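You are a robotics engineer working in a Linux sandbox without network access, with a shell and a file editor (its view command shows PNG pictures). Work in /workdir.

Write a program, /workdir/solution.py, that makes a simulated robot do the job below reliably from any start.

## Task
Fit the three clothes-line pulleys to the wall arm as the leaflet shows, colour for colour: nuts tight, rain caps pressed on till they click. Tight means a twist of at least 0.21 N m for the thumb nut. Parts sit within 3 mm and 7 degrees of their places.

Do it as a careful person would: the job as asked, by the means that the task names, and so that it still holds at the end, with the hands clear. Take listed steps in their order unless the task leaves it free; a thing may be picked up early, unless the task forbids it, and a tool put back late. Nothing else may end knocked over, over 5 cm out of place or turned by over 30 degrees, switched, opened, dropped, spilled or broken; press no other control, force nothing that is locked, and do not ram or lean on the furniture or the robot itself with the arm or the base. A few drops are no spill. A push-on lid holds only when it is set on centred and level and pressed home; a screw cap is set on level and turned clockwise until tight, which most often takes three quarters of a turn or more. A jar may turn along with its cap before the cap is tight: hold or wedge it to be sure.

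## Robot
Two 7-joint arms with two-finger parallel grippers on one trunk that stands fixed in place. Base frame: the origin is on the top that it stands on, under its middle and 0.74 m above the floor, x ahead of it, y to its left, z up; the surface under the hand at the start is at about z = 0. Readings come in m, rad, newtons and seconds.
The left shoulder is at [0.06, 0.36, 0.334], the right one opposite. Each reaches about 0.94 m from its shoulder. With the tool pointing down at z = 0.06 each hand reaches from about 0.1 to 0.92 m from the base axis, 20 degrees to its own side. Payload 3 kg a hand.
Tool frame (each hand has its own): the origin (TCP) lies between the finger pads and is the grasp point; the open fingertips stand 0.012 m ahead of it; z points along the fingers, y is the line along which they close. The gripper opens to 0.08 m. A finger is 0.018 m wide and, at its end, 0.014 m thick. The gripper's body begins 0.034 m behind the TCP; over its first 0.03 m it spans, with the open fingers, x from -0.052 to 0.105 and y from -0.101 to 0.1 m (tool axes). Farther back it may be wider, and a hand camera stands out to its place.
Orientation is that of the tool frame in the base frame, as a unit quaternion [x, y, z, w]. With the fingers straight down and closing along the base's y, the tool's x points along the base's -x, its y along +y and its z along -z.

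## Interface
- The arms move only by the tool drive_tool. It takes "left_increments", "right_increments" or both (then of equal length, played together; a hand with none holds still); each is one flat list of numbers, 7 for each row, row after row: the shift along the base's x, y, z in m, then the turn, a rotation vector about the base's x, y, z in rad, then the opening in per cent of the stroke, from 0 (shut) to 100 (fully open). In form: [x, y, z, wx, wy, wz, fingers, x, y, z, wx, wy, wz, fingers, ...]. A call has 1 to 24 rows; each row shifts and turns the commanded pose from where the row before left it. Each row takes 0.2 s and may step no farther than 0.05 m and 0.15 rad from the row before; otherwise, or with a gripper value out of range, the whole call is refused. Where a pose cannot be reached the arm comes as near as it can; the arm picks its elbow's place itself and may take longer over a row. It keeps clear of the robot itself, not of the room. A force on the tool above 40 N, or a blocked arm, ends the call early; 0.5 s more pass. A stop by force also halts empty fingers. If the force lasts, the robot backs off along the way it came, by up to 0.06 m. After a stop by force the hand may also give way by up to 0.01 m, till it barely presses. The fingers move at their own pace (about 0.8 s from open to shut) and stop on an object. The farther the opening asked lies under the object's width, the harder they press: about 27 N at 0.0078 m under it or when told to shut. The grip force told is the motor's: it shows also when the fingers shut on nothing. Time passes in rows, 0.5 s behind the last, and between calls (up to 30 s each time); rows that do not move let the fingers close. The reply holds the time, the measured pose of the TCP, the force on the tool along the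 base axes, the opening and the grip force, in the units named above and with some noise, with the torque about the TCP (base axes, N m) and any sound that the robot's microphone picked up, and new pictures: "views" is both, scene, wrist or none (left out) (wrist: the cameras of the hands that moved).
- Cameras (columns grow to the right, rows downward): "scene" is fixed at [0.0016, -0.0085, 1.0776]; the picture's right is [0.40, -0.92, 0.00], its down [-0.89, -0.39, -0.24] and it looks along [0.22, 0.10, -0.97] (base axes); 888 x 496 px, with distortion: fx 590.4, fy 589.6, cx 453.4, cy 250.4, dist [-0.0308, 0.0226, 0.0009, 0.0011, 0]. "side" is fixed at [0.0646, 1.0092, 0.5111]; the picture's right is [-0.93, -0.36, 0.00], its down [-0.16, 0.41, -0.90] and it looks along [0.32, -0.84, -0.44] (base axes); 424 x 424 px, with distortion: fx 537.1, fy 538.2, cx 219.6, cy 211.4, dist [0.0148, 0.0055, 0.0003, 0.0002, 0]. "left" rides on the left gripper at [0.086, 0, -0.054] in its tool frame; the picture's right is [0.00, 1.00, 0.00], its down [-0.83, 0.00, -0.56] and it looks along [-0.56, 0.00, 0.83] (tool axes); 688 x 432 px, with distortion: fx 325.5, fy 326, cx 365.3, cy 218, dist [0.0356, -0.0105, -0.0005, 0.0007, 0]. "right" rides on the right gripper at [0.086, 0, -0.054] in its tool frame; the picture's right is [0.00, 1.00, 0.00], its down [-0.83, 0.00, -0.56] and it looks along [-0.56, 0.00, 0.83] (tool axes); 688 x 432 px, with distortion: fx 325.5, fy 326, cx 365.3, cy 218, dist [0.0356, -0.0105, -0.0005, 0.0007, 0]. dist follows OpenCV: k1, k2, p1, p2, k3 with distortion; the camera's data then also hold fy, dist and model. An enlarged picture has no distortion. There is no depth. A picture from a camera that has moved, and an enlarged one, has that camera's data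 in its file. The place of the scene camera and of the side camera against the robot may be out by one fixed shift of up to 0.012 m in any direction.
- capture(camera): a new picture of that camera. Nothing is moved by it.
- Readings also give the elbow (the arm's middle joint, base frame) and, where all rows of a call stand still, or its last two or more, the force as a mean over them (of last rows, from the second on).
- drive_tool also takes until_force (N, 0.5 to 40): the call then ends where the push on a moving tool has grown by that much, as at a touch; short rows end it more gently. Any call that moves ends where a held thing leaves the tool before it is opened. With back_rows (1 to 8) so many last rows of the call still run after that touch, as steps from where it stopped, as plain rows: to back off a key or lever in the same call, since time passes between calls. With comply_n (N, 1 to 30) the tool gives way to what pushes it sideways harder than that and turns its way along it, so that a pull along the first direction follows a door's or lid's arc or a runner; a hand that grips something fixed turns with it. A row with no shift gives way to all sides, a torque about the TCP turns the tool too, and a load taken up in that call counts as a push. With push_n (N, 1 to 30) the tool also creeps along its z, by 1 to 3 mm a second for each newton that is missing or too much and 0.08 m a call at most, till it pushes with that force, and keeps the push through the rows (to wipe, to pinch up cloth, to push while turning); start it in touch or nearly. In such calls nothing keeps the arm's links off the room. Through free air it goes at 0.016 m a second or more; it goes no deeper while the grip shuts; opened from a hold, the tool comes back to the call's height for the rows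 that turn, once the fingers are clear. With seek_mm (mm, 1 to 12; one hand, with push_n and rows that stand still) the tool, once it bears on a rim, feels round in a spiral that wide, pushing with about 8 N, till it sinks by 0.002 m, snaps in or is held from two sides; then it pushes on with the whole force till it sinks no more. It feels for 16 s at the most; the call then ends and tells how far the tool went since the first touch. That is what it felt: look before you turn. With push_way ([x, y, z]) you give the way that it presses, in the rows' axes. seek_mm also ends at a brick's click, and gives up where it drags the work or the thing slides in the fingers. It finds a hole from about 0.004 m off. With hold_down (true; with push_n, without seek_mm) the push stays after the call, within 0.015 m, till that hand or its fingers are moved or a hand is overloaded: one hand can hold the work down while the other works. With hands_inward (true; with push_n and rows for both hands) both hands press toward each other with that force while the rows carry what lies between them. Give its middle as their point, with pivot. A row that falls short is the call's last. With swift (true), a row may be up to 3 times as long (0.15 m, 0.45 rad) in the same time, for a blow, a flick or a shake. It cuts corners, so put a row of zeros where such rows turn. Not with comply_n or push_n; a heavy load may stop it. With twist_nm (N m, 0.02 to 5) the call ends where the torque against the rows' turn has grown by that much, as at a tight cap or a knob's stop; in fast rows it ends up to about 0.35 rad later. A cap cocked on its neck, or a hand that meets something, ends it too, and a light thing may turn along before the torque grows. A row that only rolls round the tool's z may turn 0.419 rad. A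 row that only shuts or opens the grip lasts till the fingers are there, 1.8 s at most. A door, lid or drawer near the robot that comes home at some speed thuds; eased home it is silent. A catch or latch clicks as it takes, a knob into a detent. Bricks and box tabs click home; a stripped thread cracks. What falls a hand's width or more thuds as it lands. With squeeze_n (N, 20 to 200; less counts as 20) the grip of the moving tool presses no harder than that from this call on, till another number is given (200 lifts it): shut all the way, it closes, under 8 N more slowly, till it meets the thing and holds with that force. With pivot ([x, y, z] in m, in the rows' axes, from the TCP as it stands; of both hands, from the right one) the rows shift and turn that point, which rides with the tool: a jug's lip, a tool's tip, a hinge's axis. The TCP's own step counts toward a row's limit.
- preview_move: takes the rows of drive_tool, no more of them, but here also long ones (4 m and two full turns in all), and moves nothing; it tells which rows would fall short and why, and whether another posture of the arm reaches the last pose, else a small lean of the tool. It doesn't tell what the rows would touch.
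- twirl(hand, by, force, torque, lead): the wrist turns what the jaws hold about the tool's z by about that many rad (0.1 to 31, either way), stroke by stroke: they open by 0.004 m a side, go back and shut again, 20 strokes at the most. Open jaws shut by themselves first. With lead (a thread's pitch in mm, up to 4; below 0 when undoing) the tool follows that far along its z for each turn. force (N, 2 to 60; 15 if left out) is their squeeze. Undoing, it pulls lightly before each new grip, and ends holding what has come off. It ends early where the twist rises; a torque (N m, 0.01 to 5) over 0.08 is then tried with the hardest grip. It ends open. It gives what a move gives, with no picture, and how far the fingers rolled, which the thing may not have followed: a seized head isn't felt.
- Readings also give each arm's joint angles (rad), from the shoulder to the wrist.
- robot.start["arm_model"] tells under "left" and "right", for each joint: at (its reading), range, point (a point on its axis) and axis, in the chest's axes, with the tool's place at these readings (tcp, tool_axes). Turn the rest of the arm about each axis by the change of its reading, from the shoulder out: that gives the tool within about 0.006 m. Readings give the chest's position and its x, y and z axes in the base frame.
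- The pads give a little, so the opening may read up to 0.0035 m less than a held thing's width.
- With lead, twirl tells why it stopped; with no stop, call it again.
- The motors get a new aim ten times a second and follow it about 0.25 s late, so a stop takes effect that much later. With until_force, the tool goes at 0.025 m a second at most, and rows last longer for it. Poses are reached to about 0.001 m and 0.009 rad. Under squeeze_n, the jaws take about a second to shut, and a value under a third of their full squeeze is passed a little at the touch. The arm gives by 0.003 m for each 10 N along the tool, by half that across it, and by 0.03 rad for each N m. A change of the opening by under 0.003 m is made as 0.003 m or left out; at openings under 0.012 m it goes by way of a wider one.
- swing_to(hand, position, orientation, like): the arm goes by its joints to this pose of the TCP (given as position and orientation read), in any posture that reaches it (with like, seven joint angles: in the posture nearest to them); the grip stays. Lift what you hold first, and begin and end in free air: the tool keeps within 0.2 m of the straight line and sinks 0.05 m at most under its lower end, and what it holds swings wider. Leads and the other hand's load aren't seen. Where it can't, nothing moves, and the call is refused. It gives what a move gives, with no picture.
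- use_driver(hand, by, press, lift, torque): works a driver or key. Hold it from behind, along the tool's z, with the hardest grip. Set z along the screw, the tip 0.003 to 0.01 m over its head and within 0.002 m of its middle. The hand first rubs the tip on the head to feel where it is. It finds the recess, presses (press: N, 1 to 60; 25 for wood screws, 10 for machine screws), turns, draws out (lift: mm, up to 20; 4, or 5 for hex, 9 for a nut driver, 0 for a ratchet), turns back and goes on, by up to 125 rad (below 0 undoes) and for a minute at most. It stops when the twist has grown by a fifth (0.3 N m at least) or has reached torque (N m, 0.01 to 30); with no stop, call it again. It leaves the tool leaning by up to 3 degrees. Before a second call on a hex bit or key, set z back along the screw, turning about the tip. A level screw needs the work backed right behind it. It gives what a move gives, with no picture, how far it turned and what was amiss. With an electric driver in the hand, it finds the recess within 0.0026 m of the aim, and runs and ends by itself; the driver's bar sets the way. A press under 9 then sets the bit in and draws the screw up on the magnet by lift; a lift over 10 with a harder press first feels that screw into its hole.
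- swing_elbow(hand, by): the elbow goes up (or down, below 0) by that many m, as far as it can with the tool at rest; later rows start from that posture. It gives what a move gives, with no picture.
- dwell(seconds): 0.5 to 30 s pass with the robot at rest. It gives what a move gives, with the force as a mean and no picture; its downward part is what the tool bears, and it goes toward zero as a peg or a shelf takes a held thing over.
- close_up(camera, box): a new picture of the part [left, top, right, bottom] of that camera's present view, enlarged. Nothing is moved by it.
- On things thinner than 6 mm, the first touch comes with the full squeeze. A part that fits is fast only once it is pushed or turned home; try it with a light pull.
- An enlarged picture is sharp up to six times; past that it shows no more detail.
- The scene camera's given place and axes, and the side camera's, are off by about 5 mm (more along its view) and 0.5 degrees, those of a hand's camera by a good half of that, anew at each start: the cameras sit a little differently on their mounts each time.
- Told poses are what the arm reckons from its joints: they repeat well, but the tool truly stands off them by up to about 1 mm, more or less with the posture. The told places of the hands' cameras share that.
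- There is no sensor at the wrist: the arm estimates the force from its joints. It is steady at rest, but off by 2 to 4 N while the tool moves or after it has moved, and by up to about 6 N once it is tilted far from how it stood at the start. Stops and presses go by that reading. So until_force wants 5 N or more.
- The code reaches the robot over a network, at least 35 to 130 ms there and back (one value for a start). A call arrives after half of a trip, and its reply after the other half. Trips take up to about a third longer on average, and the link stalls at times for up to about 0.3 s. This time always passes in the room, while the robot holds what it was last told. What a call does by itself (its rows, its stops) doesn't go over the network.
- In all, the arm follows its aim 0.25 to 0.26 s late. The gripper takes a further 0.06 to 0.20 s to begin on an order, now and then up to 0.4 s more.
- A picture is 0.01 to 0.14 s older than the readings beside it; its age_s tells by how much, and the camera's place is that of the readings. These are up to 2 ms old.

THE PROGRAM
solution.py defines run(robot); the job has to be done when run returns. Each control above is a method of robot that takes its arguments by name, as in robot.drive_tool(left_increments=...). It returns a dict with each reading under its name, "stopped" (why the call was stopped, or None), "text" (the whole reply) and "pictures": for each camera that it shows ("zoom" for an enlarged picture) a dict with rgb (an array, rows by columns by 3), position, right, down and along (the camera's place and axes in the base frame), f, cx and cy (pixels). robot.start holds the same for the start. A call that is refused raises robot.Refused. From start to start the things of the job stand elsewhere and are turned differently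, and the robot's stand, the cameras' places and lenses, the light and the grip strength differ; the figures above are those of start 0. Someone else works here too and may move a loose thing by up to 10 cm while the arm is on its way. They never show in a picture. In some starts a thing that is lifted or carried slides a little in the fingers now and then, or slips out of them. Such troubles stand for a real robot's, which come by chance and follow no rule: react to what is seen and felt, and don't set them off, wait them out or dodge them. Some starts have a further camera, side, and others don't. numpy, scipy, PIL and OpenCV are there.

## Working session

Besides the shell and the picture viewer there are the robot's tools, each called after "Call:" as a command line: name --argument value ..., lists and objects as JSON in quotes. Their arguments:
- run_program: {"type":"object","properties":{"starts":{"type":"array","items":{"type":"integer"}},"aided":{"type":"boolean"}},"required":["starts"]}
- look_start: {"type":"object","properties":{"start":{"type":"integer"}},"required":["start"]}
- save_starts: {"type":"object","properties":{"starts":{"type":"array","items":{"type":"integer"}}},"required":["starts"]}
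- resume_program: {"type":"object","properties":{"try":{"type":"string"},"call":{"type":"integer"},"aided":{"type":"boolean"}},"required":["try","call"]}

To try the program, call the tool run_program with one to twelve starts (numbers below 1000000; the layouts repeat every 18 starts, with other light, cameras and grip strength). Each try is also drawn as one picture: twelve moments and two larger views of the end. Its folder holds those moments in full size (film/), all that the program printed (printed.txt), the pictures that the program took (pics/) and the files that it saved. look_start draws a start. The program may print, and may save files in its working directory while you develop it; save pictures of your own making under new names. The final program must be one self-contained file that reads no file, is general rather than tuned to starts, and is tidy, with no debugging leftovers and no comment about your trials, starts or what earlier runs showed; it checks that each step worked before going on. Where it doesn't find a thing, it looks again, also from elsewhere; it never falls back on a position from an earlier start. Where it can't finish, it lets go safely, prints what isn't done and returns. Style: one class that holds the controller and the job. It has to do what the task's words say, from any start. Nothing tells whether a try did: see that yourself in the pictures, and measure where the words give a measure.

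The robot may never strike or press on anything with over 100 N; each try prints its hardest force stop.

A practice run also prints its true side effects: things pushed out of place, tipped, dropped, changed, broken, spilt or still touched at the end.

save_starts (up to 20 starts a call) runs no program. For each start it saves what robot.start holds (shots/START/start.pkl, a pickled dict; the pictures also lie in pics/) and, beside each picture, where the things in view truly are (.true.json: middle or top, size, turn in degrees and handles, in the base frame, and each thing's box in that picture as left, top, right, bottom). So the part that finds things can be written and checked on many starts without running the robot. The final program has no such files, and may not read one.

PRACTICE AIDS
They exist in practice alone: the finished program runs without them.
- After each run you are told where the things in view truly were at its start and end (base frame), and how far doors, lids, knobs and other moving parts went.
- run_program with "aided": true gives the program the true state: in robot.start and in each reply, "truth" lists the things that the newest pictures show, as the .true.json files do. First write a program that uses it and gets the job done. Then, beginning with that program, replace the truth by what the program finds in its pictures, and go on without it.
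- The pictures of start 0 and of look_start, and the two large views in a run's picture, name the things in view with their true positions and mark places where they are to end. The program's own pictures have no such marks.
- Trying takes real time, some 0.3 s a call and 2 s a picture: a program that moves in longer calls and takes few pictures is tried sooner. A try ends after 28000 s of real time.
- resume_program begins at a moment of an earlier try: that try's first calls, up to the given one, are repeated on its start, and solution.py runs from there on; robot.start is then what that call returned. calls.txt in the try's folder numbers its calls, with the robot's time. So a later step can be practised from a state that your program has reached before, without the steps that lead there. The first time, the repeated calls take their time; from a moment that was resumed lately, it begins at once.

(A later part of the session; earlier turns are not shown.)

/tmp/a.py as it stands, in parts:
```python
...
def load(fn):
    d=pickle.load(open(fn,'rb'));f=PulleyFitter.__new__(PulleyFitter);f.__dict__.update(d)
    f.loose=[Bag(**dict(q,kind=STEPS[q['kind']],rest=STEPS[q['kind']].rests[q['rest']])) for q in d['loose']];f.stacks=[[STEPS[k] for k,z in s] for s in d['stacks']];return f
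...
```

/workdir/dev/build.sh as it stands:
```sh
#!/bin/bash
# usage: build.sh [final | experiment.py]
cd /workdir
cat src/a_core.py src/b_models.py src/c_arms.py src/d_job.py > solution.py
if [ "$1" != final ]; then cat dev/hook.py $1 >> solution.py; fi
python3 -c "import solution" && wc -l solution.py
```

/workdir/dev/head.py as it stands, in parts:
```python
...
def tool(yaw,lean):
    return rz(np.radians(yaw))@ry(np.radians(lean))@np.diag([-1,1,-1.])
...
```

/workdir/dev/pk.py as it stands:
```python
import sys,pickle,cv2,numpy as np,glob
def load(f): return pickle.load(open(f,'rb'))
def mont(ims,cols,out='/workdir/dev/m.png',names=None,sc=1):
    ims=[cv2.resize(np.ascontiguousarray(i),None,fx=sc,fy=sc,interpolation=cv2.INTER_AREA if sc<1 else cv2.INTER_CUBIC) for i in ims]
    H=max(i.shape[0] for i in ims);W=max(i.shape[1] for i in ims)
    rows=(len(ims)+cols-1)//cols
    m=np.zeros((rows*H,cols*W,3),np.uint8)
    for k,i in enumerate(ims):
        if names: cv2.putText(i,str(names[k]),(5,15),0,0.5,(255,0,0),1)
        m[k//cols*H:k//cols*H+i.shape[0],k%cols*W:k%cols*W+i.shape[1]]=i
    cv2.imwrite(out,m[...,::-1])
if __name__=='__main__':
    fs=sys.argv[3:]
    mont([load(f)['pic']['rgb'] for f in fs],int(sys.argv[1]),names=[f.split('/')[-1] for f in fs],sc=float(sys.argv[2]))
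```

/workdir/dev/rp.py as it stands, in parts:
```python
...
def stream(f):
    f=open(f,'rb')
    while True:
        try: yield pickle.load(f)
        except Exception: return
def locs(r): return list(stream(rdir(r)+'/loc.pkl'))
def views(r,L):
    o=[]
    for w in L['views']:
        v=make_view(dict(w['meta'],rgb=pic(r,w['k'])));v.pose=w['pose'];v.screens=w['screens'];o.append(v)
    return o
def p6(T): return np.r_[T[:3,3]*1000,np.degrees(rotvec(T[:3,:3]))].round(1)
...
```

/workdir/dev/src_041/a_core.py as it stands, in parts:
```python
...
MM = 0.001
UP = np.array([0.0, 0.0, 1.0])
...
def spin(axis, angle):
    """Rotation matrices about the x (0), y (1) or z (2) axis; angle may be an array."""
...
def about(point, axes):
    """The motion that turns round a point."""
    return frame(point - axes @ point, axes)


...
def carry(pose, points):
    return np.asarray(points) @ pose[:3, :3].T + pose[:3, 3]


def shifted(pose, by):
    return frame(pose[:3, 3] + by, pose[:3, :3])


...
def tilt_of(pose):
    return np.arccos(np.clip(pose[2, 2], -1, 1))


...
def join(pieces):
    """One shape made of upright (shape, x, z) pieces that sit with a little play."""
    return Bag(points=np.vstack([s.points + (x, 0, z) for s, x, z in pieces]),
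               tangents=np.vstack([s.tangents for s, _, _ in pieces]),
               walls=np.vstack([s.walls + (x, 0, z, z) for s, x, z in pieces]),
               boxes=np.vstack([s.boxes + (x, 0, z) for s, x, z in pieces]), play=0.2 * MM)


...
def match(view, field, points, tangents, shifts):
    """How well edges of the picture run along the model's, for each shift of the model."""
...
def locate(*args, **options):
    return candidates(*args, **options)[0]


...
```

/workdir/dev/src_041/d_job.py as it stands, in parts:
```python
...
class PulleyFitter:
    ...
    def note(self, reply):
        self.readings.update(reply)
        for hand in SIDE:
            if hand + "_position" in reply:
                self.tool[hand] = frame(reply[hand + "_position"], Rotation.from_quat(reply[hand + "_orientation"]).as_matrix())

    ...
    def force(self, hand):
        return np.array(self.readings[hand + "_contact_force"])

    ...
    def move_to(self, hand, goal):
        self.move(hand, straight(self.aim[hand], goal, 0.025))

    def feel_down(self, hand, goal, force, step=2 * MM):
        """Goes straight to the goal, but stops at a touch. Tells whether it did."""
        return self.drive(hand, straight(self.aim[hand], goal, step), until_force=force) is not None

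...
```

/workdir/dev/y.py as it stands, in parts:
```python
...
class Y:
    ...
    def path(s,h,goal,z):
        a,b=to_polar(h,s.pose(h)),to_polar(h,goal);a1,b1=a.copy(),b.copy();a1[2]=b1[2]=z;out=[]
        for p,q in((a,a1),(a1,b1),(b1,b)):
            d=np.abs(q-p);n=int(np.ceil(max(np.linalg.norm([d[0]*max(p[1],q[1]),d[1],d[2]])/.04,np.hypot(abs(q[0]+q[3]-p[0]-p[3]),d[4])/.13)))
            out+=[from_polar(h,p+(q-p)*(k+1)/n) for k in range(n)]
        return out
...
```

View /workdir/dev/m.png

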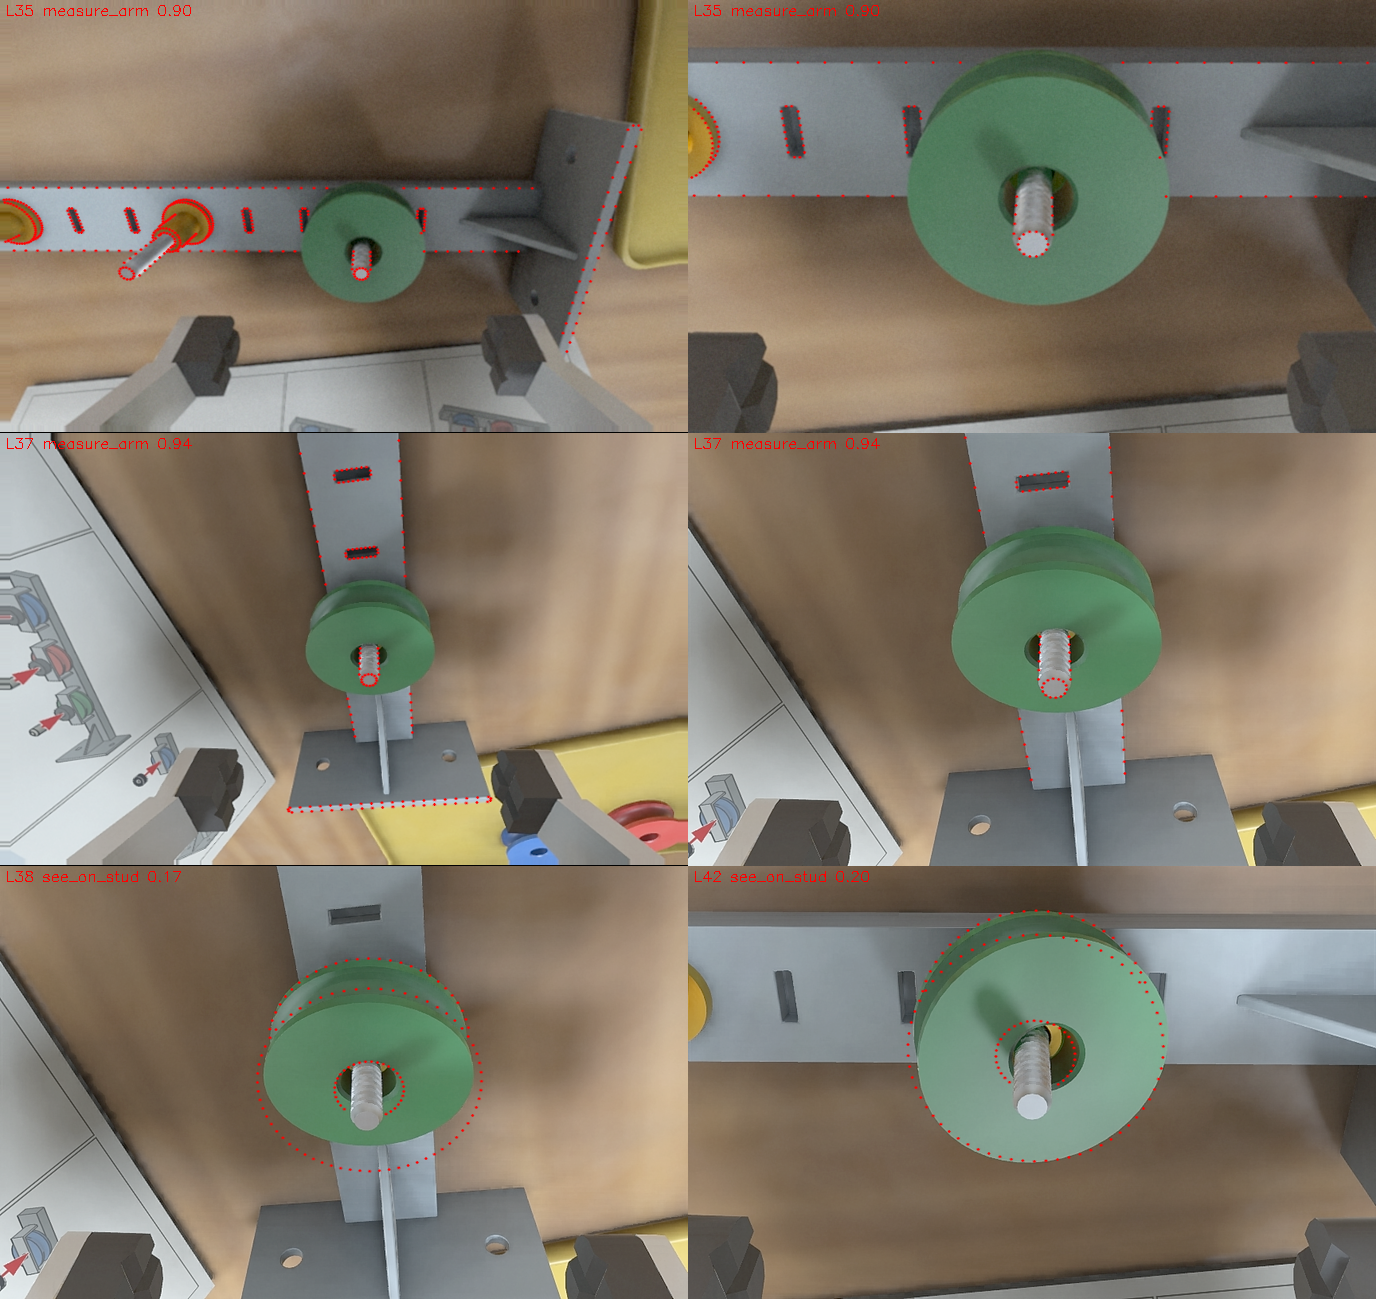

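```bash
cd /workdir; cat > dev/x/exp.py <<'E'
STATE='/workdir/runs/041_start9905/state_100.pkl'
def experiment(f):
    f.note(f.robot.start); f.aim=dict(f.tool); hand='left'; f.opening[hand]=0.024
    out=[]
    for push in (8,8,8,12,12,12,16,16,16,20,20):
        start=f.aim[hand]; centre=start[:3,3]
        poses = [about(centre, spin(2, a)) @ start for a in 0.25 * np.array([0.5, 1, 0.5, 0, -0.5, -1, -0.5, 0])]
        rows,aim=f.rows(hand,poses); r=f.robot.drive_tool(**rows,push_n=push); f.note(r); f.aim[hand]=f.tool[hand]
        out.append('%d: %s F%s %s t%.1f'%(push,(f.tool[hand][:3,3]*1000).round(1),f.force(hand),(r['stopped'] or '')[:60],r['time']))
        if f.tool[hand][2,3]<0.049: break
    print('\n'.join(out))
E
dev/build.sh dev/x/exp.py; python3 - <<'E'
import sys;sys.path.insert(0,'/workdir/dev')
from rp import *
r='041_start12131';A={L['i']:L for L in locs(r)}
for k in (38,42):
    L=A[k];vs=views(r,L);best=[]
    for a in np.arange(-.24,.25,.08):
      for b in np.arange(-.24,.25,.08):
        best.append(locate(L['shape'],[L['poses'][0]@about(0.009*UP,spin(0,a)@spin(1,b))],vs,(2*MM,2*MM,L['half'][2]),MM,[2*MM,2*MM,3*MM,.1,.1,.1],L['a'][1],2))
    p,s=max(best,key=share_of);print(k,p6(p),s,np.degrees(tilt_of(p)),p[:3,2],carry(p,0.009*UP)*1000)
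E
```

```text
1459 solution.py
38 [357.5 237.7  29.3 -11.4  -8.  -98. ] 0.8796483645632243 12.273906980289256 [0.05 0.21 0.98] [357.93 239.56  38.09]
42 [357.1 237.7  29.2 -11.5  -7.7 -96.8] 0.9287720428783758 12.263376659286507 [0.05 0.21 0.98] [357.57 239.59  37.95]
```

Call:
resume_program --try "041_start9905" --call 105

```text
start 9905: the program ran to its end; ended at 198 s after 11 calls; force stops 0; side effects: line wheel2 is still touched; picture: runs/042_start9905/film.png
truly, at the start (base frame, m): wall arm middle [0.286, 0.189, 0.034], turned -90.0 degrees; axle bush middle [0.207, 0.429, 0.016], turned -89.0 degrees; green pulley middle [0.39, 0.519, 0.013], turned -89.0 degrees; line guard middle [0.187, -0.077, 0.02], turned -11.0 degrees; axle bush middle [0.299, 0.431, 0.016], turned -89.0 degrees; red pulley middle [0.206, 0.516, 0.013], turned -89.0 degrees; line guard middle [0.284, -0.096, 0.02], turned -11.0 degrees; axle bush middle [0.391, 0.432, 0.016], turned -89.0 degrees; blue pulley middle [0.298, 0.518, 0.013], turned -89.0 degrees; line guard middle [0.382, -0.116, 0.02], turned -11.0 degrees; thumb nut middle [0.182, -0.137, 0.011], turned -101.0 degrees; rain cap middle [0.172, -0.19, 0.013], turned -101.0 degrees; thumb nut middle [0.272, -0.155, 0.011], turned -101.0 degrees; rain cap middle [0.262, -0.208, 0.013], turned -101.0 degrees; thumb nut middle [0.363, -0.173, 0.011], turned -101.0 degrees; rain cap middle [0.352, -0.226, 0.013], turned -101.0 degrees
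truly, at the end (base frame, m): wall arm middle [0.287, 0.189, 0.034], turned -90.0 degrees; axle bush middle [0.287, 0.064, 0.026], turned 144.0 degrees; green pulley middle [0.39, 0.519, 0.013], turned -89.0 degrees; line guard middle [0.187, -0.077, 0.02], turned -11.0 degrees; red pulley middle [0.206, 0.516, 0.013], turned -89.0 degrees; line guard middle [0.284, -0.096, 0.02], turned -11.0 degrees; axle bush middle [0.287, 0.265, 0.026], turned -134.0 degrees; blue pulley middle [0.288, 0.064, 0.037], turned 175.0 degrees; line guard middle [0.382, -0.116, 0.02], turned -11.0 degrees; thumb nut middle [0.182, -0.137, 0.011], turned -101.0 degrees; rain cap middle [0.172, -0.19, 0.013], turned -101.0 degrees; thumb nut middle [0.272, -0.155, 0.011], turned -101.0 degrees; rain cap middle [0.262, -0.208, 0.013], turned -101.0 degrees; thumb nut middle [0.363, -0.173, 0.011], turned -101.0 degrees; rain cap middle [0.352, -0.226, 0.013], turned -101.0 degrees; yellow spares tray middle [0.274, -0.147, 0.007], turned -101.0 degrees
8: [287.2  64.8  60.4] F[-2.1 -0.1  5.8]  t176.5
8: [287.2  64.7  60.3] F[-1.1  0.8  5.9]  t178.9
8: [287.2  64.8  60.3] F[-0.6  1.6  8. ]  t181.1
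12: [287.2  64.5  60.2] F[-1.6  1.8 13. ]  t183.2
12: [287.2  64.5  60.1] F[-2.3  3.4 13.3]  t185.4
12: [287.3  64.5  60.1] F[-0.7  3.2 11.7]  t187.5
16: [287.1  64.3  59.9] F[-2.5  2.5 14.9]  t189.7
16: [287.4  64.2  59.6] F[-2.   1.7 14.8]  t191.8
16: [287.2  64.   59.4] F[-2.4  2.8 15.7]  t194.0
20: [287.2  64.2  59.3] F[-2.7  2.2 16.7]  t196.2
20: [287.3  64.2  58.9] F[-3.5  5.1 18.4]  t198.3
```

```bash
cd /workdir; cat > dev/x/facet.py <<'E'
import sys,re;sys.path.insert(0,'/workdir/dev')
from rp import *
rows=[]
for r in sorted(glob.glob('/workdir/runs/03[36]_*')+glob.glob('/workdir/runs/041_*')):
    R={i:d for i,n,k,d in stream(r+'/rec.pkl')}
    L=open(r+'/log.txt').read().splitlines()
    def T(i,h): return Rotation.from_quat(R[i][h+'_orientation']).as_matrix()
    g=None;kind=None;bush={};last=None;pend=None
    for l in L:
        m=re.match(r'< choose plan\((\w+) (axle bush|pulley|line|thumb|rain).* stud (\d)',l)
        if m: h,kind,stud=m[1],m[2],int(m[3]);g=None
        m=re.match(r'\s+#(\d+) t',l)
        if m:
            last=int(m[1]);ll=l
            if 'squeeze_n' in l and g is None: g=last
        if l.startswith('< thread_on True') and kind in('axle bush','pulley'):
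            d=T(last,h)@T(g,h).T;y=np.degrees(np.arctan2(d[1,0],d[0,0]))
            if kind=='axle bush': bush[stud]=y
            elif stud in bush: pend=[r[-12:],stud,(y-bush[stud]),'stopped' in ll]
        m=re.match(r'\s+locate (see_on_stud|height_on_stud) \[\s*(\S+)\s+(\S+)\s+(\S+)',l)
        if m and pend: rows.append(pend+[float(m[4])+1]);pend=None
for P in (30,22.5,45):
    print('P',P,' '.join('%.0f:%.0f'%(x[2]%P,x[4]) for x in sorted(rows,key=lambda x:x[2]%P)))
E
python3 dev/x/facet.py
```

```text
P 30 0:24 0:32 0:34 0:32 0:31 0:31 0:31 0:34 0:31 0:34 0:34 0:31 0:32 0:32 0:30 0:36 0:32 0:32 0:32 0:35 0:36 0:28 0:32 0:32 0:33 1:36 1:33 1:30 1:37 1:30 1:34 14:31 14:32 14:32 14:31 15:32 15:31 15:32 15:32 15:33 15:33 15:35 15:34 15:26 15:33 15:31 15:33 15:31 15:25 15:30 15:32 15:34 15:32 15:34 15:27 15:33 15:33 15:32 15:32 15:33 15:36 15:33 15:32 15:32 15:33 15:32 15:34 15:34 15:34 15:33 15:34 29:37 29:34 29:30 29:32 29:32 29:32 30:31 30:30 30:32 30:32 30:29 30:32 30:34 30:36 30:20 30:19 30:32 30:21 30:19 30:33 30:34 30:34 30:31 30:32 30:20 30:30 30:31 30:32 30:19 30:19
P 22.5 0:33 0:31 0:31 0:31 0:34 0:34 0:31 0:32 0:32 0:32 0:32 0:32 0:35 0:32 0:32 0:33 1:33 6:31 7:32 7:32 7:37 7:31 7:34 7:32 7:32 7:32 7:32 7:33 7:21 7:33 7:34 7:34 7:31 7:31 7:19 8:32 8:34 8:27 8:31 8:32 8:32 8:32 8:34 8:36 8:34 14:32 15:31 15:31 15:29 15:34 15:36 15:33 15:20 15:19 15:34 15:26 15:33 15:33 15:31 15:25 15:30 15:19 15:24 15:34 15:32 15:34 15:33 15:32 15:32 15:32 15:33 15:34 15:36 15:33 15:30 15:36 15:36 15:33 15:28 15:34 15:34 15:33 15:34 16:30 16:37 16:30 22:30 22:32 22:30 22:32 22:32 22:32 22:32 22:35 22:19 22:32 22:20 22:30 22:31 22:32 22:32
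P 45 0:33 0:31 0:31 0:31 0:34 0:34 0:31 0:32 0:32 0:32 0:32 0:32 0:35 0:32 0:32 0:33 1:33 14:32 15:31 15:31 15:29 15:34 15:36 15:33 15:20 15:19 15:34 15:26 15:33 15:33 15:31 15:25 15:30 15:19 15:24 15:34 15:32 15:34 15:33 15:32 15:32 15:32 15:33 15:34 15:36 15:33 15:30 15:36 15:36 15:33 15:28 15:34 15:34 15:33 15:34 16:30 16:37 16:30 29:31 29:32 29:32 29:37 29:31 29:34 29:32 29:32 30:32 30:32 30:33 30:21 30:33 30:34 30:34 30:31 30:31 30:19 30:32 30:34 30:27 30:31 30:32 30:32 30:32 30:34 31:36 31:34 44:30 45:32 45:30 45:32 45:32 45:32 45:32 45:35 45:19 45:32 45:20 45:30 45:31 45:32 45:32
```

```bash
cd /workdir; cat > dev/x/facet2.py <<'E'
import sys,re,glob,numpy as np
rows=[]
for r in sorted(glob.glob('/workdir/runs/036_*')+glob.glob('/workdir/runs/041_*')):
    cur=None
    for l in open(r+'/log.txt'):
        if l.startswith('> make_fast'): cur=[r[14:17]] if 'pulley' in l else None; cur and rows.append(cur)
        if cur and l.startswith('< see_on_stud'):
            v=[float(x) for x in re.findall(r'-?[\d.]+',l)];cur.append('%.1f/%.0f/%.1f'%(np.hypot(v[0],v[1]),v[2],np.hypot(v[3],v[4])))
for k in('036','041'): print(k,' | '.join(' '.join(x[1:4]) for x in sorted(rows,key=lambda x:x[1:]) if x[0]==k))
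E
python3 dev/x/facet2.py
```

```text
036 0.1/20/0.5 0.7/18/0.2 | 0.1/30/0.1 0.6/18/0.1 | 0.1/30/0.2 0.8/18/0.1 | 0.1/32/0.1 0.6/18/0.1 | 0.2/32/0.2 0.7/18/0.1 | 0.3/28/0.5 0.6/18/0.2 | 0.3/31/0.7 0.7/18/0.2 | 0.4/20/0.2 0.7/18/0.1 | 0.4/29/0.5 0.4/18/0.2 | 0.4/31/0.3 0.1/18/0.1 | 0.4/31/0.3 0.6/18/0.2 | 0.4/31/0.7 0.6/17/0.6 | 0.4/32/0.1 0.6/18/0.1 | 0.4/32/0.3 0.6/18/0.0 | 0.4/34/1.6 0.5/18/0.1 | 0.5/24/0.9 0.7/18/0.2 | 0.5/31/0.2 0.2/18/0.1 | 0.5/32/0.2 0.4/18/0.2 | 0.5/33/0.1 0.6/21/0.0 0.8/20/0.1 | 0.5/34/0.3 0.7/30/0.1 0.3/18/0.2 | 0.6/31/0.4 0.8/18/0.1 | 0.6/32/0.1 0.1/18/0.1 | 0.6/32/0.1 0.8/18/0.2 | 0.6/32/0.2 0.6/18/0.1 | 0.6/32/0.2 0.6/18/0.2 | 0.6/33/0.3 0.6/18/0.1 | 0.6/34/0.3 0.5/18/0.1 | 0.7/34/0.7 0.8/18/0.4 | 0.8/31/4.5 0.9/18/0.3 | 0.8/34/0.3 0.1/18/0.2 | 0.9/19/1.7 0.6/18/0.0 | 0.9/32/0.2 0.6/18/0.1 | 0.9/33/0.5 0.6/18/0.0 | 1.1/35/0.3 0.5/19/0.4 0.5/19/0.4 | 1.1/36/0.9 0.6/18/0.2 | 1.3/19/0.5 0.9/18/0.4
041  |  |  | 0.2/32/0.2 0.8/18/0.3 | 0.2/32/0.3 0.1/31/0.1 0.1/29/0.4 | 0.2/32/0.3 0.4/29/0.1 0.1/29/0.5 | 0.2/32/0.4 0.2/18/0.1 | 0.3/25/0.5 0.6/18/0.2 | 0.3/33/0.1 0.6/18/0.1 | 0.3/33/0.2 0.3/18/0.2 | 0.3/33/0.4 0.2/18/0.1 | 0.3/33/0.4 0.3/18/0.2 | 0.3/33/1.1 0.5/18/0.2 | 0.4/32/0.5 0.1/18/0.1 | 0.4/33/0.4 0.2/18/0.3 | 0.5/34/0.3 0.5/18/0.2 | 0.5/34/0.5 0.2/32/0.3 0.5/18/0.4 | 0.6/33/0.3 0.8/32/0.4 0.8/18/0.2 | 0.7/18/0.6 0.8/18/0.2 | 0.7/32/0.4 1.0/29/0.4 0.9/18/0.1 | 0.7/32/0.5 0.3/18/0.4 | 0.8/19/0.8 1.0/18/0.3 | 0.8/26/0.3 0.5/18/0.2 | 0.8/31/0.2 0.9/30/0.4 1.1/29/0.1 | 0.8/33/0.4 0.3/18/0.1 | 0.9/35/1.1 1.1/29/0.1 1.1/28/0.1 | 1.0/32/0.7 0.3/18/0.3 | 1.0/36/0.8 0.4/18/0.2 | 1.1/31/0.5 1.0/30/0.2 0.9/29/0.3 | 1.3/30/0.3 1.0/18/0.2 | 1.3/34/0.2
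```

```bash
cd /workdir; cat > dev/x/exp.py <<'E'
STATE='/workdir/runs/041_start9905/state_100.pkl'
def experiment(f):
    f.note(f.robot.start); f.aim=dict(f.tool); hand='left'; f.opening[hand]=0.024
    out=[]
    def step(p,tag):
        rows,aim=f.rows(hand,[p]); r=f.robot.drive_tool(**rows); f.note(r); f.aim[hand]=aim
        out.append('%s %s F%s %s'%(tag,(f.tool[hand][:3,3]*1000).round(1),f.force(hand).round(0),(r['stopped'] or '')[40:90]))
    s=shifted(f.aim[hand],-0.0065*UP); step(s,'down')
    for d in ((2,0),(-2,0),(0,2),(0,-2),(0,0)):
        step(shifted(s,np.r_[d,0]*MM),str(d))
    for ax,a in ((0,.04),(0,-.04),(1,.04),(1,-.04),(0,0)):
        step(about(s[:3,3]-0.012*UP,spin(ax,a))@s,'rock%d %.2f'%(ax,a))
    print('\n'.join(out))
E
dev/build.sh dev/x/exp.py
```

```text
1461 solution.py
```

Call:
resume_program --try "041_start9905" --call 105

```text
start 9905: the program ran to its end; ended at 183 s after 11 calls; force stops 0; side effects: line wheel2 is still touched; picture: runs/043_start9905/film.png
truly, at the start (base frame, m): wall arm middle [0.286, 0.189, 0.034], turned -90.0 degrees; axle bush middle [0.207, 0.429, 0.016], turned -89.0 degrees; green pulley middle [0.39, 0.519, 0.013], turned -89.0 degrees; line guard middle [0.187, -0.077, 0.02], turned -11.0 degrees; axle bush middle [0.299, 0.431, 0.016], turned -89.0 degrees; red pulley middle [0.206, 0.516, 0.013], turned -89.0 degrees; line guard middle [0.284, -0.096, 0.02], turned -11.0 degrees; axle bush middle [0.391, 0.432, 0.016], turned -89.0 degrees; blue pulley middle [0.298, 0.518, 0.013], turned -89.0 degrees; line guard middle [0.382, -0.116, 0.02], turned -11.0 degrees; thumb nut middle [0.182, -0.137, 0.011], turned -101.0 degrees; rain cap middle [0.172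, -0.19, 0.013], turned -101.0 degrees; thumb nut middle [0.272, -0.155, 0.011], turned -101.0 degrees; rain cap middle [0.262, -0.208, 0.013], turned -101.0 degrees; thumb nut middle [0.363, -0.173, 0.011], turned -101.0 degrees; rain cap middle [0.352, -0.226, 0.013], turned -101.0 degrees
truly, at the end (base frame, m): wall arm middle [0.287, 0.189, 0.034], turned -90.0 degrees; axle bush middle [0.287, 0.064, 0.026], turned 151.0 degrees; line guard middle [0.187, -0.077, 0.02], turned -11.0 degrees; axle bush middle [0.287, 0.165, 0.026], turned 166.0 degrees; red pulley middle [0.206, 0.516, 0.013], turned -89.0 degrees; line guard middle [0.284, -0.096, 0.02], turned -11.0 degrees; blue pulley middle [0.288, 0.064, 0.039], turned -179.0 degrees; line guard middle [0.382, -0.116, 0.02], turned -11.0 degrees; thumb nut middle [0.182, -0.137, 0.011], turned -101.0 degrees; rain cap middle [0.172, -0.19, 0.013], turned -101.0 degrees; thumb nut middle [0.272, -0.155, 0.011], turned -101.0 degrees; rain cap middle [0.262, -0.208, 0.013], turned -101.0 degrees; thumb nut middle [0.363, -0.173, 0.011], turned -101.0 degrees; rain cap middle [0.352, -0.226, 0.013], turned -101.0 degrees; yellow spares tray middle [0.274, -0.147, 0.007], turned -101.0 degrees; pulley leaflet middle [0.556, 0.151, 0.133], turned -90.0 degrees
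down [287.2  64.6  60.2] F[-3.  4. 12.] 
(2, 0) [287.4  64.7  60.2] F[-6.  2.  9.] 
(-2, 0) [285.9  64.6  60.4] F[-0.  2.  6.] 
(0, 2) [286.8  65.2  60.2] F[-5. -1.  8.] 
(0, -2) [287.   63.9  60.3] F[-2.  3.  8.] 
(0, 0) [287.   64.1  60.3] F[-2.  0.  8.] 
rock0 0.04 [287.3  63.   60.3] F[-5. -1.  8.] 
rock0 -0.04 [287.8  65.2  60.6] F[-2.  2.  8.] 
rock1 0.04 [288.4  64.4  60. ] F[-1.  1. 10.] 
rock1 -0.04 [286.4  63.7  60.3] F[-2.  1. 11.] 
rock0 0.00 [287.6  64.1  60. ] F[-0.  2.  9.]
```

```bash
cd /workdir; cat > dev/x/exp.py <<'E'
STATE='/workdir/runs/041_start9905/state_100.pkl'
def experiment(f):
    f.note(f.robot.start); f.aim=dict(f.tool); hand='left'; f.opening[hand]=0.024
    out=[]; s0=f.aim[hand]
    for k in range(6):
        z=f.tool[hand][2,3]; s=shifted(s0,(z+0.002-s0[2,3])*UP); f.move_to(hand,s)
        st=f.push(hand,shifted(s,(0.030-s[2,3])*UP),30,0.25,s[:3,3])
        out.append('%s %s'%((f.tool[hand][:3,3]*1000).round(1),(f.readings['stopped'] or '')[11:78]))
        if f.tool[hand][2,3]<0.049: break
    print('\n'.join(out))
E
dev/build.sh dev/x/exp.py
```

```text
1458 solution.py
```

Call:
resume_program --try "041_start9905" --call 105

```text
start 9905: the program ran to its end; ended at 180 s after 2 calls; force stops 0; side effects: line wheel2 is still touched; picture: runs/044_start9905/film.png
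truly, at the start (base frame, m): wall arm middle [0.286, 0.189, 0.034], turned -90.0 degrees; axle bush middle [0.207, 0.429, 0.016], turned -89.0 degrees; green pulley middle [0.39, 0.519, 0.013], turned -89.0 degrees; line guard middle [0.187, -0.077, 0.02], turned -11.0 degrees; axle bush middle [0.299, 0.431, 0.016], turned -89.0 degrees; red pulley middle [0.206, 0.516, 0.013], turned -89.0 degrees; line guard middle [0.284, -0.096, 0.02], turned -11.0 degrees; axle bush middle [0.391, 0.432, 0.016], turned -89.0 degrees; blue pulley middle [0.298, 0.518, 0.013], turned -89.0 degrees; line guard middle [0.382, -0.116, 0.02], turned -11.0 degrees; thumb nut middle [0.182, -0.137, 0.011], turned -101.0 degrees; rain cap middle [0.172, -0.19, 0.013], turned -101.0 degrees; thumb nut middle [0.272, -0.155, 0.011], turned -101.0 degrees; rain cap middle [0.262, -0.208, 0.013], turned -101.0 degrees; thumb nut middle [0.363, -0.173, 0.011], turned -101.0 degrees; rain cap middle [0.352, -0.226, 0.013], turned -101.0 degrees
truly, at the end (base frame, m): wall arm middle [0.287, 0.189, 0.034], turned -90.0 degrees; axle bush middle [0.287, 0.064, 0.026], turned 159.0 degrees; line guard middle [0.187, -0.077, 0.02], turned -11.0 degrees; axle bush middle [0.287, 0.165, 0.026], turned 166.0 degrees; red pulley middle [0.206, 0.516, 0.013], turned -89.0 degrees; line guard middle [0.284, -0.096, 0.02], turned -11.0 degrees; blue pulley middle [0.287, 0.064, 0.027], turned -176.0 degrees; line guard middle [0.382, -0.116, 0.02], turned -11.0 degrees; thumb nut middle [0.182, -0.137, 0.011], turned -101.0 degrees; rain cap middle [0.172, -0.19, 0.013], turned -101.0 degrees; thumb nut middle [0.272, -0.155, 0.011], turned -101.0 degrees; rain cap middle [0.262, -0.208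, 0.013], turned -101.0 degrees; thumb nut middle [0.363, -0.173, 0.011], turned -101.0 degrees; rain cap middle [0.352, -0.226, 0.013], turned -101.0 degrees; yellow spares tray middle [0.274, -0.147, 0.007], turned -101.0 degrees; pulley leaflet middle [0.556, 0.151, 0.133], turned -90.0 degrees
[287.   64.8  48.5] row 18 (left hand): the force on the tool changed by as much as was
```

```bash
cd /workdir; cat > dev/x/exp.py <<'E'
STATE='/workdir/runs/041_start9905/state_100.pkl'
def experiment(f):
    f.note(f.robot.start); f.aim=dict(f.tool); hand='left'; f.opening[hand]=0.0
    out=[]; s0=f.aim[hand]; base=15.7*MM; c=np.array([0.2872,0.0645,0])
    import pickle
    L=[l for l in _stream('/workdir/runs/041_start9905/loc.pkl') if l['who']=='look_for' and l['n']<=95][-1]
    c=L['r'][0][:3,3]; 
    for d in DELTAS:
        s=about(c,spin(2,np.radians(d)))@s0
        f.move_to(hand,s); f.move_to(hand,shifted(s,(base+0.043-s[2,3])*UP))
        st=f.feel_down(hand,shifted(s,(base+0.016-s[2,3])*UP),9,step=1.5*MM)
        o='d%s foot %.1f F%s'%(d,(f.tool[hand][2,3]-base)*1000,f.force(hand).round(0))
        f.move_to(hand,shifted(s,(base+0.043-s[2,3])*UP)); out.append(o+' up F%s'%f.force(hand).round(0))
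    print('\n'.join(out))
def _stream(p):
    import pickle
    fh=open(p,'rb')
    while True:
        try: yield pickle.load(fh)
        except EOFError: return
DELTAS=[7.5,7.5,15,4,11,-4]
E
dev/build.sh dev/x/exp.py
```

```text
1469 solution.py
```

Call:
resume_program --try "041_start9905" --call 97

```text
start 9905: the program ran to its end; ended at 196 s after 24 calls; force stops 0; side effects: line wheel2 is still touched; picture: runs/045_start9905/film.png
truly, at the start (base frame, m): wall arm middle [0.286, 0.189, 0.034], turned -90.0 degrees; axle bush middle [0.207, 0.429, 0.016], turned -89.0 degrees; green pulley middle [0.39, 0.519, 0.013], turned -89.0 degrees; line guard middle [0.187, -0.077, 0.02], turned -11.0 degrees; axle bush middle [0.299, 0.431, 0.016], turned -89.0 degrees; red pulley middle [0.206, 0.516, 0.013], turned -89.0 degrees; line guard middle [0.284, -0.096, 0.02], turned -11.0 degrees; axle bush middle [0.391, 0.432, 0.016], turned -89.0 degrees; blue pulley middle [0.298, 0.518, 0.013], turned -89.0 degrees; line guard middle [0.382, -0.116, 0.02], turned -11.0 degrees; thumb nut middle [0.182, -0.137, 0.011], turned -101.0 degrees; rain cap middle [0.172, -0.19, 0.013], turned -101.0 degrees; thumb nut middle [0.272, -0.155, 0.011], turned -101.0 degrees; rain cap middle [0.262, -0.208, 0.013], turned -101.0 degrees; thumb nut middle [0.363, -0.173, 0.011], turned -101.0 degrees; rain cap middle [0.352, -0.226, 0.013], turned -101.0 degrees
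truly, at the end (base frame, m): wall arm middle [0.287, 0.19, 0.034], turned -90.0 degrees; axle bush middle [0.287, 0.065, 0.037], turned 139.0 degrees; green pulley middle [0.39, 0.519, 0.013], turned -89.0 degrees; line guard middle [0.187, -0.077, 0.02], turned -11.0 degrees; red pulley middle [0.206, 0.516, 0.013], turned -89.0 degrees; line guard middle [0.284, -0.096, 0.02], turned -11.0 degrees; axle bush middle [0.287, 0.265, 0.026], turned -134.0 degrees; blue pulley middle [0.287, 0.065, 0.051], turned 177.0 degrees; line guard middle [0.382, -0.116, 0.02], turned -11.0 degrees; thumb nut middle [0.182, -0.137, 0.011], turned -101.0 degrees; rain cap middle [0.172, -0.19, 0.013], turned -101.0 degrees; thumb nut middle [0.272, -0.155, 0.011], turned -101.0 degrees; rain cap middle [0.262, -0.208, 0.013], turned -101.0 degrees; thumb nut middle [0.363, -0.173, 0.011], turned -101.0 degrees; rain cap middle [0.352, -0.226, 0.013], turned -101.0 degrees; yellow spares tray middle [0.274, -0.147, 0.007], turned -101.0 degrees
d7.5 foot 32.3 F[-1.  0. -0.] up F[-0. -1. -1.]
d7.5 foot 32.1 F[-2.  1.  0.] up F[-1.  2. -1.]
d15 foot 32.0 F[-1.  1.  1.] up F[ 0.  0. -2.]
d4 foot 31.9 F[0. 2. 2.] up F[ 1. -0. -1.]
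d11 foot 31.9 F[-1. -1.  0.] up F[ 0.  2. -3.]
d-4 foot 31.7 F[-2.  1.  1.] up F[-2.  1. -2.]
```

```bash
cd /workdir; grep -n "^> withdraw" runs/041_start4340/log.txt | head -3; awk '/^< choose plan\(left pulley green/{c=1} c' runs/041_start4340/log.txt | grep -vE "^> (measure_held|let_go|untwist|choose)|capture|close_up|loose|preview" | sed -E "s/\s+/ /g; s/\[[0-9]+\/[0-9]+\]//; s/ Tz [-0-9.]+//" | cut -c1-135 | head -105
```

```text
223:> withdraw () [601/30]
379:> withdraw () [931/61]
494:> withdraw () [1205/92]
< choose plan(left pulley green stud 0 polar [ 21. 407. 20. 9. 20.])
> pick (plan(left pulley green stud 0 polar [ 21. 407. 20. 9. 20.])) 
 #148 t265 l n19 d[ 96. 457.3 -55.1] w1.31 g88 -> [438.3 508.7 59.9] F [-0.3, 0.2, -0.5] gap 70.0 0.1 
 locate pick [438.3 506. 2.6 -0. -0. 120. ] share 0.92 L55
 #150 t266 l n2 d[ 0.2 -1.5 -15. ] w0.00 g88 -> [438.1 507.1 45.2] F [0.5, 1.3, 0.0] gap 70.0 0.1 
 #151 t268 l n8 d[ 0. 0. -25.] w0.00 g88 {'until_force': 8} -> [438.9 507. 19.7] F [0.0, 0.3, 1.1] gap 70.0 0.1 
 #152 t270 l n2 d[0. 0. 0.] w0.00 g0 {'squeeze_n': 30} -> [438.9 507. 19.8] F [-0.1, 0.1, 1.1] gap 57.0 30.4 
> put (left, 0) 
> line_up (left, 0) 
 #153 t274 l n16 d[ -98.9 -256.7 82.3] w-1.03 g0 -> [339.7 250. 101.9] F [-0.1, 1.6, -1.4] gap 57.0 30.0 
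 locate look_for [339. 251.1 85.1 -0.3 -0.2 61. ] share 0.80 L56
< measure_held [ -6.3 -0. 15.2 116.2 116.1 20.6]
 locate measure_arm [341.1 150.5 -1.4 0. 0. -89. ] share 0.90 L57
< line_up [ 338.9 250.8 15.2 -40.1 -155. -6.9]
> thread_on (left, pulley, [ 338.7 250.9 15.2 -40.1 -155. -6.9]) 
 #156 t275 l n2 d[ -1.7 1. -15.7] w-0.00 g0 -> [337.8 251.2 86.2] F [0.3, 0.3, -0.5] gap 57.0 30.0 
 #157 t278 l n10 d[ 0. 0. -8.] w0.00 g0 {'until_force': 7} -> [338.6 251.2 78.1] F [0.7, -0.1, 0.4] gap 57.0 30.1 
 #158 t281 l n17 d[ 0. 0. -38.8] w0.00 g0 {'until_force': 9} -> [338.1 251.4 53.8] F [0.4, 0.3, -0.3] gap 57.0 30.4 stopped in row 12 (
< thread_on True
 #159 t282 l n2 d[0. 0. 0.] w0.00 g84 -> [338. 251.4 53.8] F [0.4, 0.3, -0.2] gap 67.0 0.0 
 #160 t284 l n5 d[ 0. 0. 61.2] w0.00 g84 -> [338.1 251.5 114.6] F [-0.2, 0.0, -1.2] gap 67.0 0.2 
> make_fast (pulley, 0) 
> see_on_stud (left, pulley, 0) 
 #161 t285 l n2 d[0. 0. 0.] w0.00 g100 -> [338.1 251.6 114.6] F [-0.3, 0.0, -1.3] gap 80.1 0.1 
 locate measure_arm [341.2 150.2 -1.3 0. -0. -89. ] share 0.98 L58
 locate see_on_stud [338.7 250.9 29.5 -0.1 -0.1 -89. ] share 0.30 L59
 locate see_on_stud [338.6 250.5 29.6 -2.9 -2.1 -89. ] share 0.33 L60
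< make_fast False
> find_arm (left) 
 #164 t288 l n8 d[ 44.2 -101.2 187.1] w0.51 g100 -> [381.7 150. 302. ] F [0.3, -0.2, 0.2] gap 80.1 0.1 
 locate find_arm [340.5 149.6 -0.7 -0.1 -0.1 -89. ] share 0.63 L61
 #166 t294 l n8 d[ -43.4 99.4 -182.1] w0.02 g100 -> [338.8 249.8 120.2] F [-0.4, 0.9, 0.3] gap 80.1 0.1 
> make_fast (pulley, 0) 
> see_on_stud (left, pulley, 0) 
 #167 t295 l n2 d[0. 0. 0.] w0.00 g100 -> [338.8 249.6 120.4] F [-0.5, 0.9, 0.2] gap 80.1 0.1 
 locate measure_arm [340.9 149.6 -0.9 0. 0. -89. ] share 0.95 L62
 locate see_on_stud [338.5 250.5 30.1 0.5 -0.1 -89. ] share 0.20 L63
 locate see_on_stud [339. 249.8 30.2 0.3 -5. -89. ] share 0.21 L64
< make_fast False
> scan (left, 0.3393, 0.2496) 
 #170 t298 l n7 d[ 41.5 -0. 182.1] w-0.02 g100 -> [379.9 249.3 302.3] F [0.3, 0.3, -1.4] gap 80.1 0.0 
> scan (left, 0.4381, 0.5075) 
 #173 t304 l n11 d[ 98.8 257.9 0. ] w0.00 g100 -> [478.5 507.6 302.4] F [-0.7, 0.4, 0.1] gap 80.1 0.1 
< choose plan(left pulley red stud 1 polar [ 39. 251. 20. -9. 30.])
> pick (plan(left pulley red stud 1 polar [ 39. 251. 20. -9. 30.])) 
 #177 t312 l n13 d[-223.3 10. -241.7] w0.52 g88 -> [255.6 517.3 60.6] F [-0.5, -0.7, -1.1] gap 70.0 0.0 
 locate pick [254.5 515.5 3.1 -0. 0. 120. ] share 0.97 L69
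 #179 t313 l n2 d[ 0.1 -1.2 -15. ] w0.00 g88 -> [256. 515.8 45.2] F [-0.7, 0.4, -0.2] gap 70.0 0.1 
 #180 t315 l n8 d[ 0. 0. -25.] w0.00 g88 {'until_force': 8} -> [255.7 515.7 20.3] F [-0.1, -0.3, -1.5] gap 70.0 0.0 
 #181 t317 l n2 d[0. 0. 0.] w0.00 g0 {'squeeze_n': 30} -> [255.8 515.7 20.3] F [-0.2, -0.3, -1.3] gap 57.1 29.6 
> put (left, 1) 
> line_up (left, 1) 
 #182 t321 l n20 d[ 86.2 -367.9 82.3] w-1.29 g0 -> [342. 148.4 102.8] F [0.0, 0.5, -1.2] gap 57.1 30.0 
 locate look_for [341.3 149.3 85.8 -0.2 -0.2 45.6] share 0.86 L70
< measure_held [ -8.9 -0.1 14.5 110.2 110.2 29.9]
 locate measure_arm [341.5 150.8 -0.7 0. -0. -88.8] share 0.43 L71
> withdraw () 
 #185 t323 l n2 d[ 0. 0. 12.3] w0.00 g0 -> [342. 148.7 115.1] F [-0.8, -0.2, -1.3] gap 57.1 29.9 
> fit_parts (5) 
> find_arm (left) 
 #186 t325 l n8 d[ 39.8 1.2 187.1] w0.77 g0 -> [382.3 149.8 302.1] F [-0.4, 1.4, -1.3] gap 57.1 29.6 
 locate find_arm [340.5 149.4 -0.7 0. -0.2 -89. ] share 0.65 L72
> set_down (left) 
 #189 t331 l n10 d[ 48. 79.8 -259.9] w0.00 g0 -> [429.8 229.2 41.8] F [0.7, 0.1, -0.5] gap 57.1 29.6 
 #190 t335 l n17 d[ 0. 0. -31.] w0.00 g0 {'until_force': 6} -> [430.4 229.7 16.2] F [-0.7, 1.2, -1.4] gap 57.1 30.2 stopped in row 16 (
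 #191 t336 l n2 d[0. 0. 0.] w0.00 g84 -> [430.4 229.7 16.2] F [-0.7, 1.0, -2.2] gap 67.2 0.0 
 #192 t338 l n6 d[ 0. 0. 98.8] w0.00 g84 -> [430. 229.2 115. ] F [0.7, 0.8, -0.8] gap 67.2 0.2 
> scan (left, 0.4300, 0.2294) 
 #193 t340 l n7 d[ 40.7 -0.3 187.1] w0.00 g100 -> [470.4 229.4 302.8] F [-0.1, 1.5, -0.5] gap 80.1 0.1 
> scan (left, 0.2544, 0.5166) 
 #196 t346 l n13 d[-175.6 287.2 0. ] w0.00 g100 -> [295. 516.4 302.3] F [1.1, 0.8, -0.9] gap 80.1 0.1 
< choose plan(left pulley red stud 1 polar [-19. 392. 15. 4. 10.])
> pick (plan(left pulley red stud 1 polar [-19. 392. 15. 4. 10.])) 
 #200 t354 l n17 d[ 134.3 -286.7 -247.2] w-0.26 g88 -> [428.9 229.3 55. ] F [-0.1, -0.4, -1.6] gap 70.0 0.0 
 locate pick [429.3 230.8 -1.3 -0. -0. 75. ] share 0.91 L77
 #202 t355 l n2 d[ 0. 0.7 -15. ] w0.00 g88 -> [429. 230.3 40.1] F [1.3, -0.1, -1.7] gap 70.0 0.2 
 #203 t358 l n8 d[ 0. 0. -25.] w0.00 g88 {'until_force': 8} -> [429.6 230.2 14.8] F [-0.4, 1.3, -1.9] gap 70.0 0.1 
 #204 t359 l n2 d[0. 0. 0.] w0.00 g0 {'squeeze_n': 30} -> [429.8 230.4 14.9] F [0.0, 0.8, -1.3] gap 55.9 29.9 
> put (left, 1) 
> line_up (left, 1) 
 #205 t362 l n12 d[-88.9 -81.7 86.3] w-0.51 g0 -> [340.1 148.6 101.4] F [0.3, 0.4, -1.8] gap 55.9 29.6 
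 locate look_for [339.9 149.6 84.9 0.1 0.2 46.2] share 0.88 L78
< measure_held [ -4.1 -0.2 15.1 122.1 122.2 10.6]
 locate measure_arm [341.2 151. -2. -0. -0. -89. ] share 0.68 L79
< line_up [ 340.3 151.9 14. -63.7 -158.4 -5.6]
> thread_on (left, pulley, [ 340.1 152. 14. -63.7 -158.4 -5.6]) 
 #208 t364 l n2 d[ -0.8 3.1 -15.9] w0.00 g0 -> [339.5 151.2 85.3] F [-1.0, 0.6, -1.3] gap 55.9 30.2 
 #209 t366 l n9 d[ 0. 0. -8.] w0.00 g0 {'until_force': 7} -> [339.7 151.5 77.1] F [0.6, 1.8, -1.7] gap 55.9 29.7 
 #210 t370 l n17 d[ 0. 0. -38.8] w0.00 g0 {'until_force': 9} -> [340.6 150.7 47.3] F [0.2, -1.7, -2.3] gap 55.9 30.3 stopped in row 16 
< thread_on True
 #211 t371 l n2 d[0. 0. 0.] w0.00 g82 -> [339.3 151.5 47.3] F [-0.3, -0.4, -2.6] gap 66.0 0.1 
 #212 t373 l n5 d[ 0. 0. 67.7] w0.00 g82 -> [339.5 151.4 115.1] F [-2.1, 0.7, -1.9] gap 66.0 0.0 
> make_fast (pulley, 1) 
> see_on_stud (left, pulley, 1) 
 #213 t374 l n2 d[0. 0. 0.] w0.00 g100 -> [339.6 151.4 115. ] F [-2.1, 0.8, -2.0] gap 79.9 0.1 
 locate measure_arm [341.3 150.9 -1.5 0. -0. -89. ] share 0.69 L80
 locate see_on_stud [341. 151.2 30. 0.1 -0.5 -89. ] share 0.88 L81
< see_on_stud [-0.3 -0.3 31.5 0.4 -0.3 0. ]
> press (pulley, 1, 0.0317) 
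 #216 t376 l n4 d[0.7 0.2 0. ] w0.24 g30 -> [340.4 151.9 115. ] F [0.7, 0.4, -0.8] gap 24.1 0.0 
 #217 t379 l n14 d[ 0. 0. -51.3] w0.00 g30 {'until_force': 15} -> [340.4 151.7 63.5] F [-0.3, 0.7, 0.3] gap 24.1 0.1 
 #218 t384 l n24 d[ 0. 0. -33.7] w0.00 g30 {'until_force': 30} -> [340.8 150.8 48.2] F [0.2, 1.9, 3.4] gap 24.1 0.1 stopped in row 20 (
 #219 t385 l n5 d[ 0. 0. 66.8] w0.00 g30 -> [339.9 151.3 114.8] F [-0.8, 1.6, -2.8] gap 24.1 0.0 
< press True
> see_on_stud (left, pulley, 1) 
```

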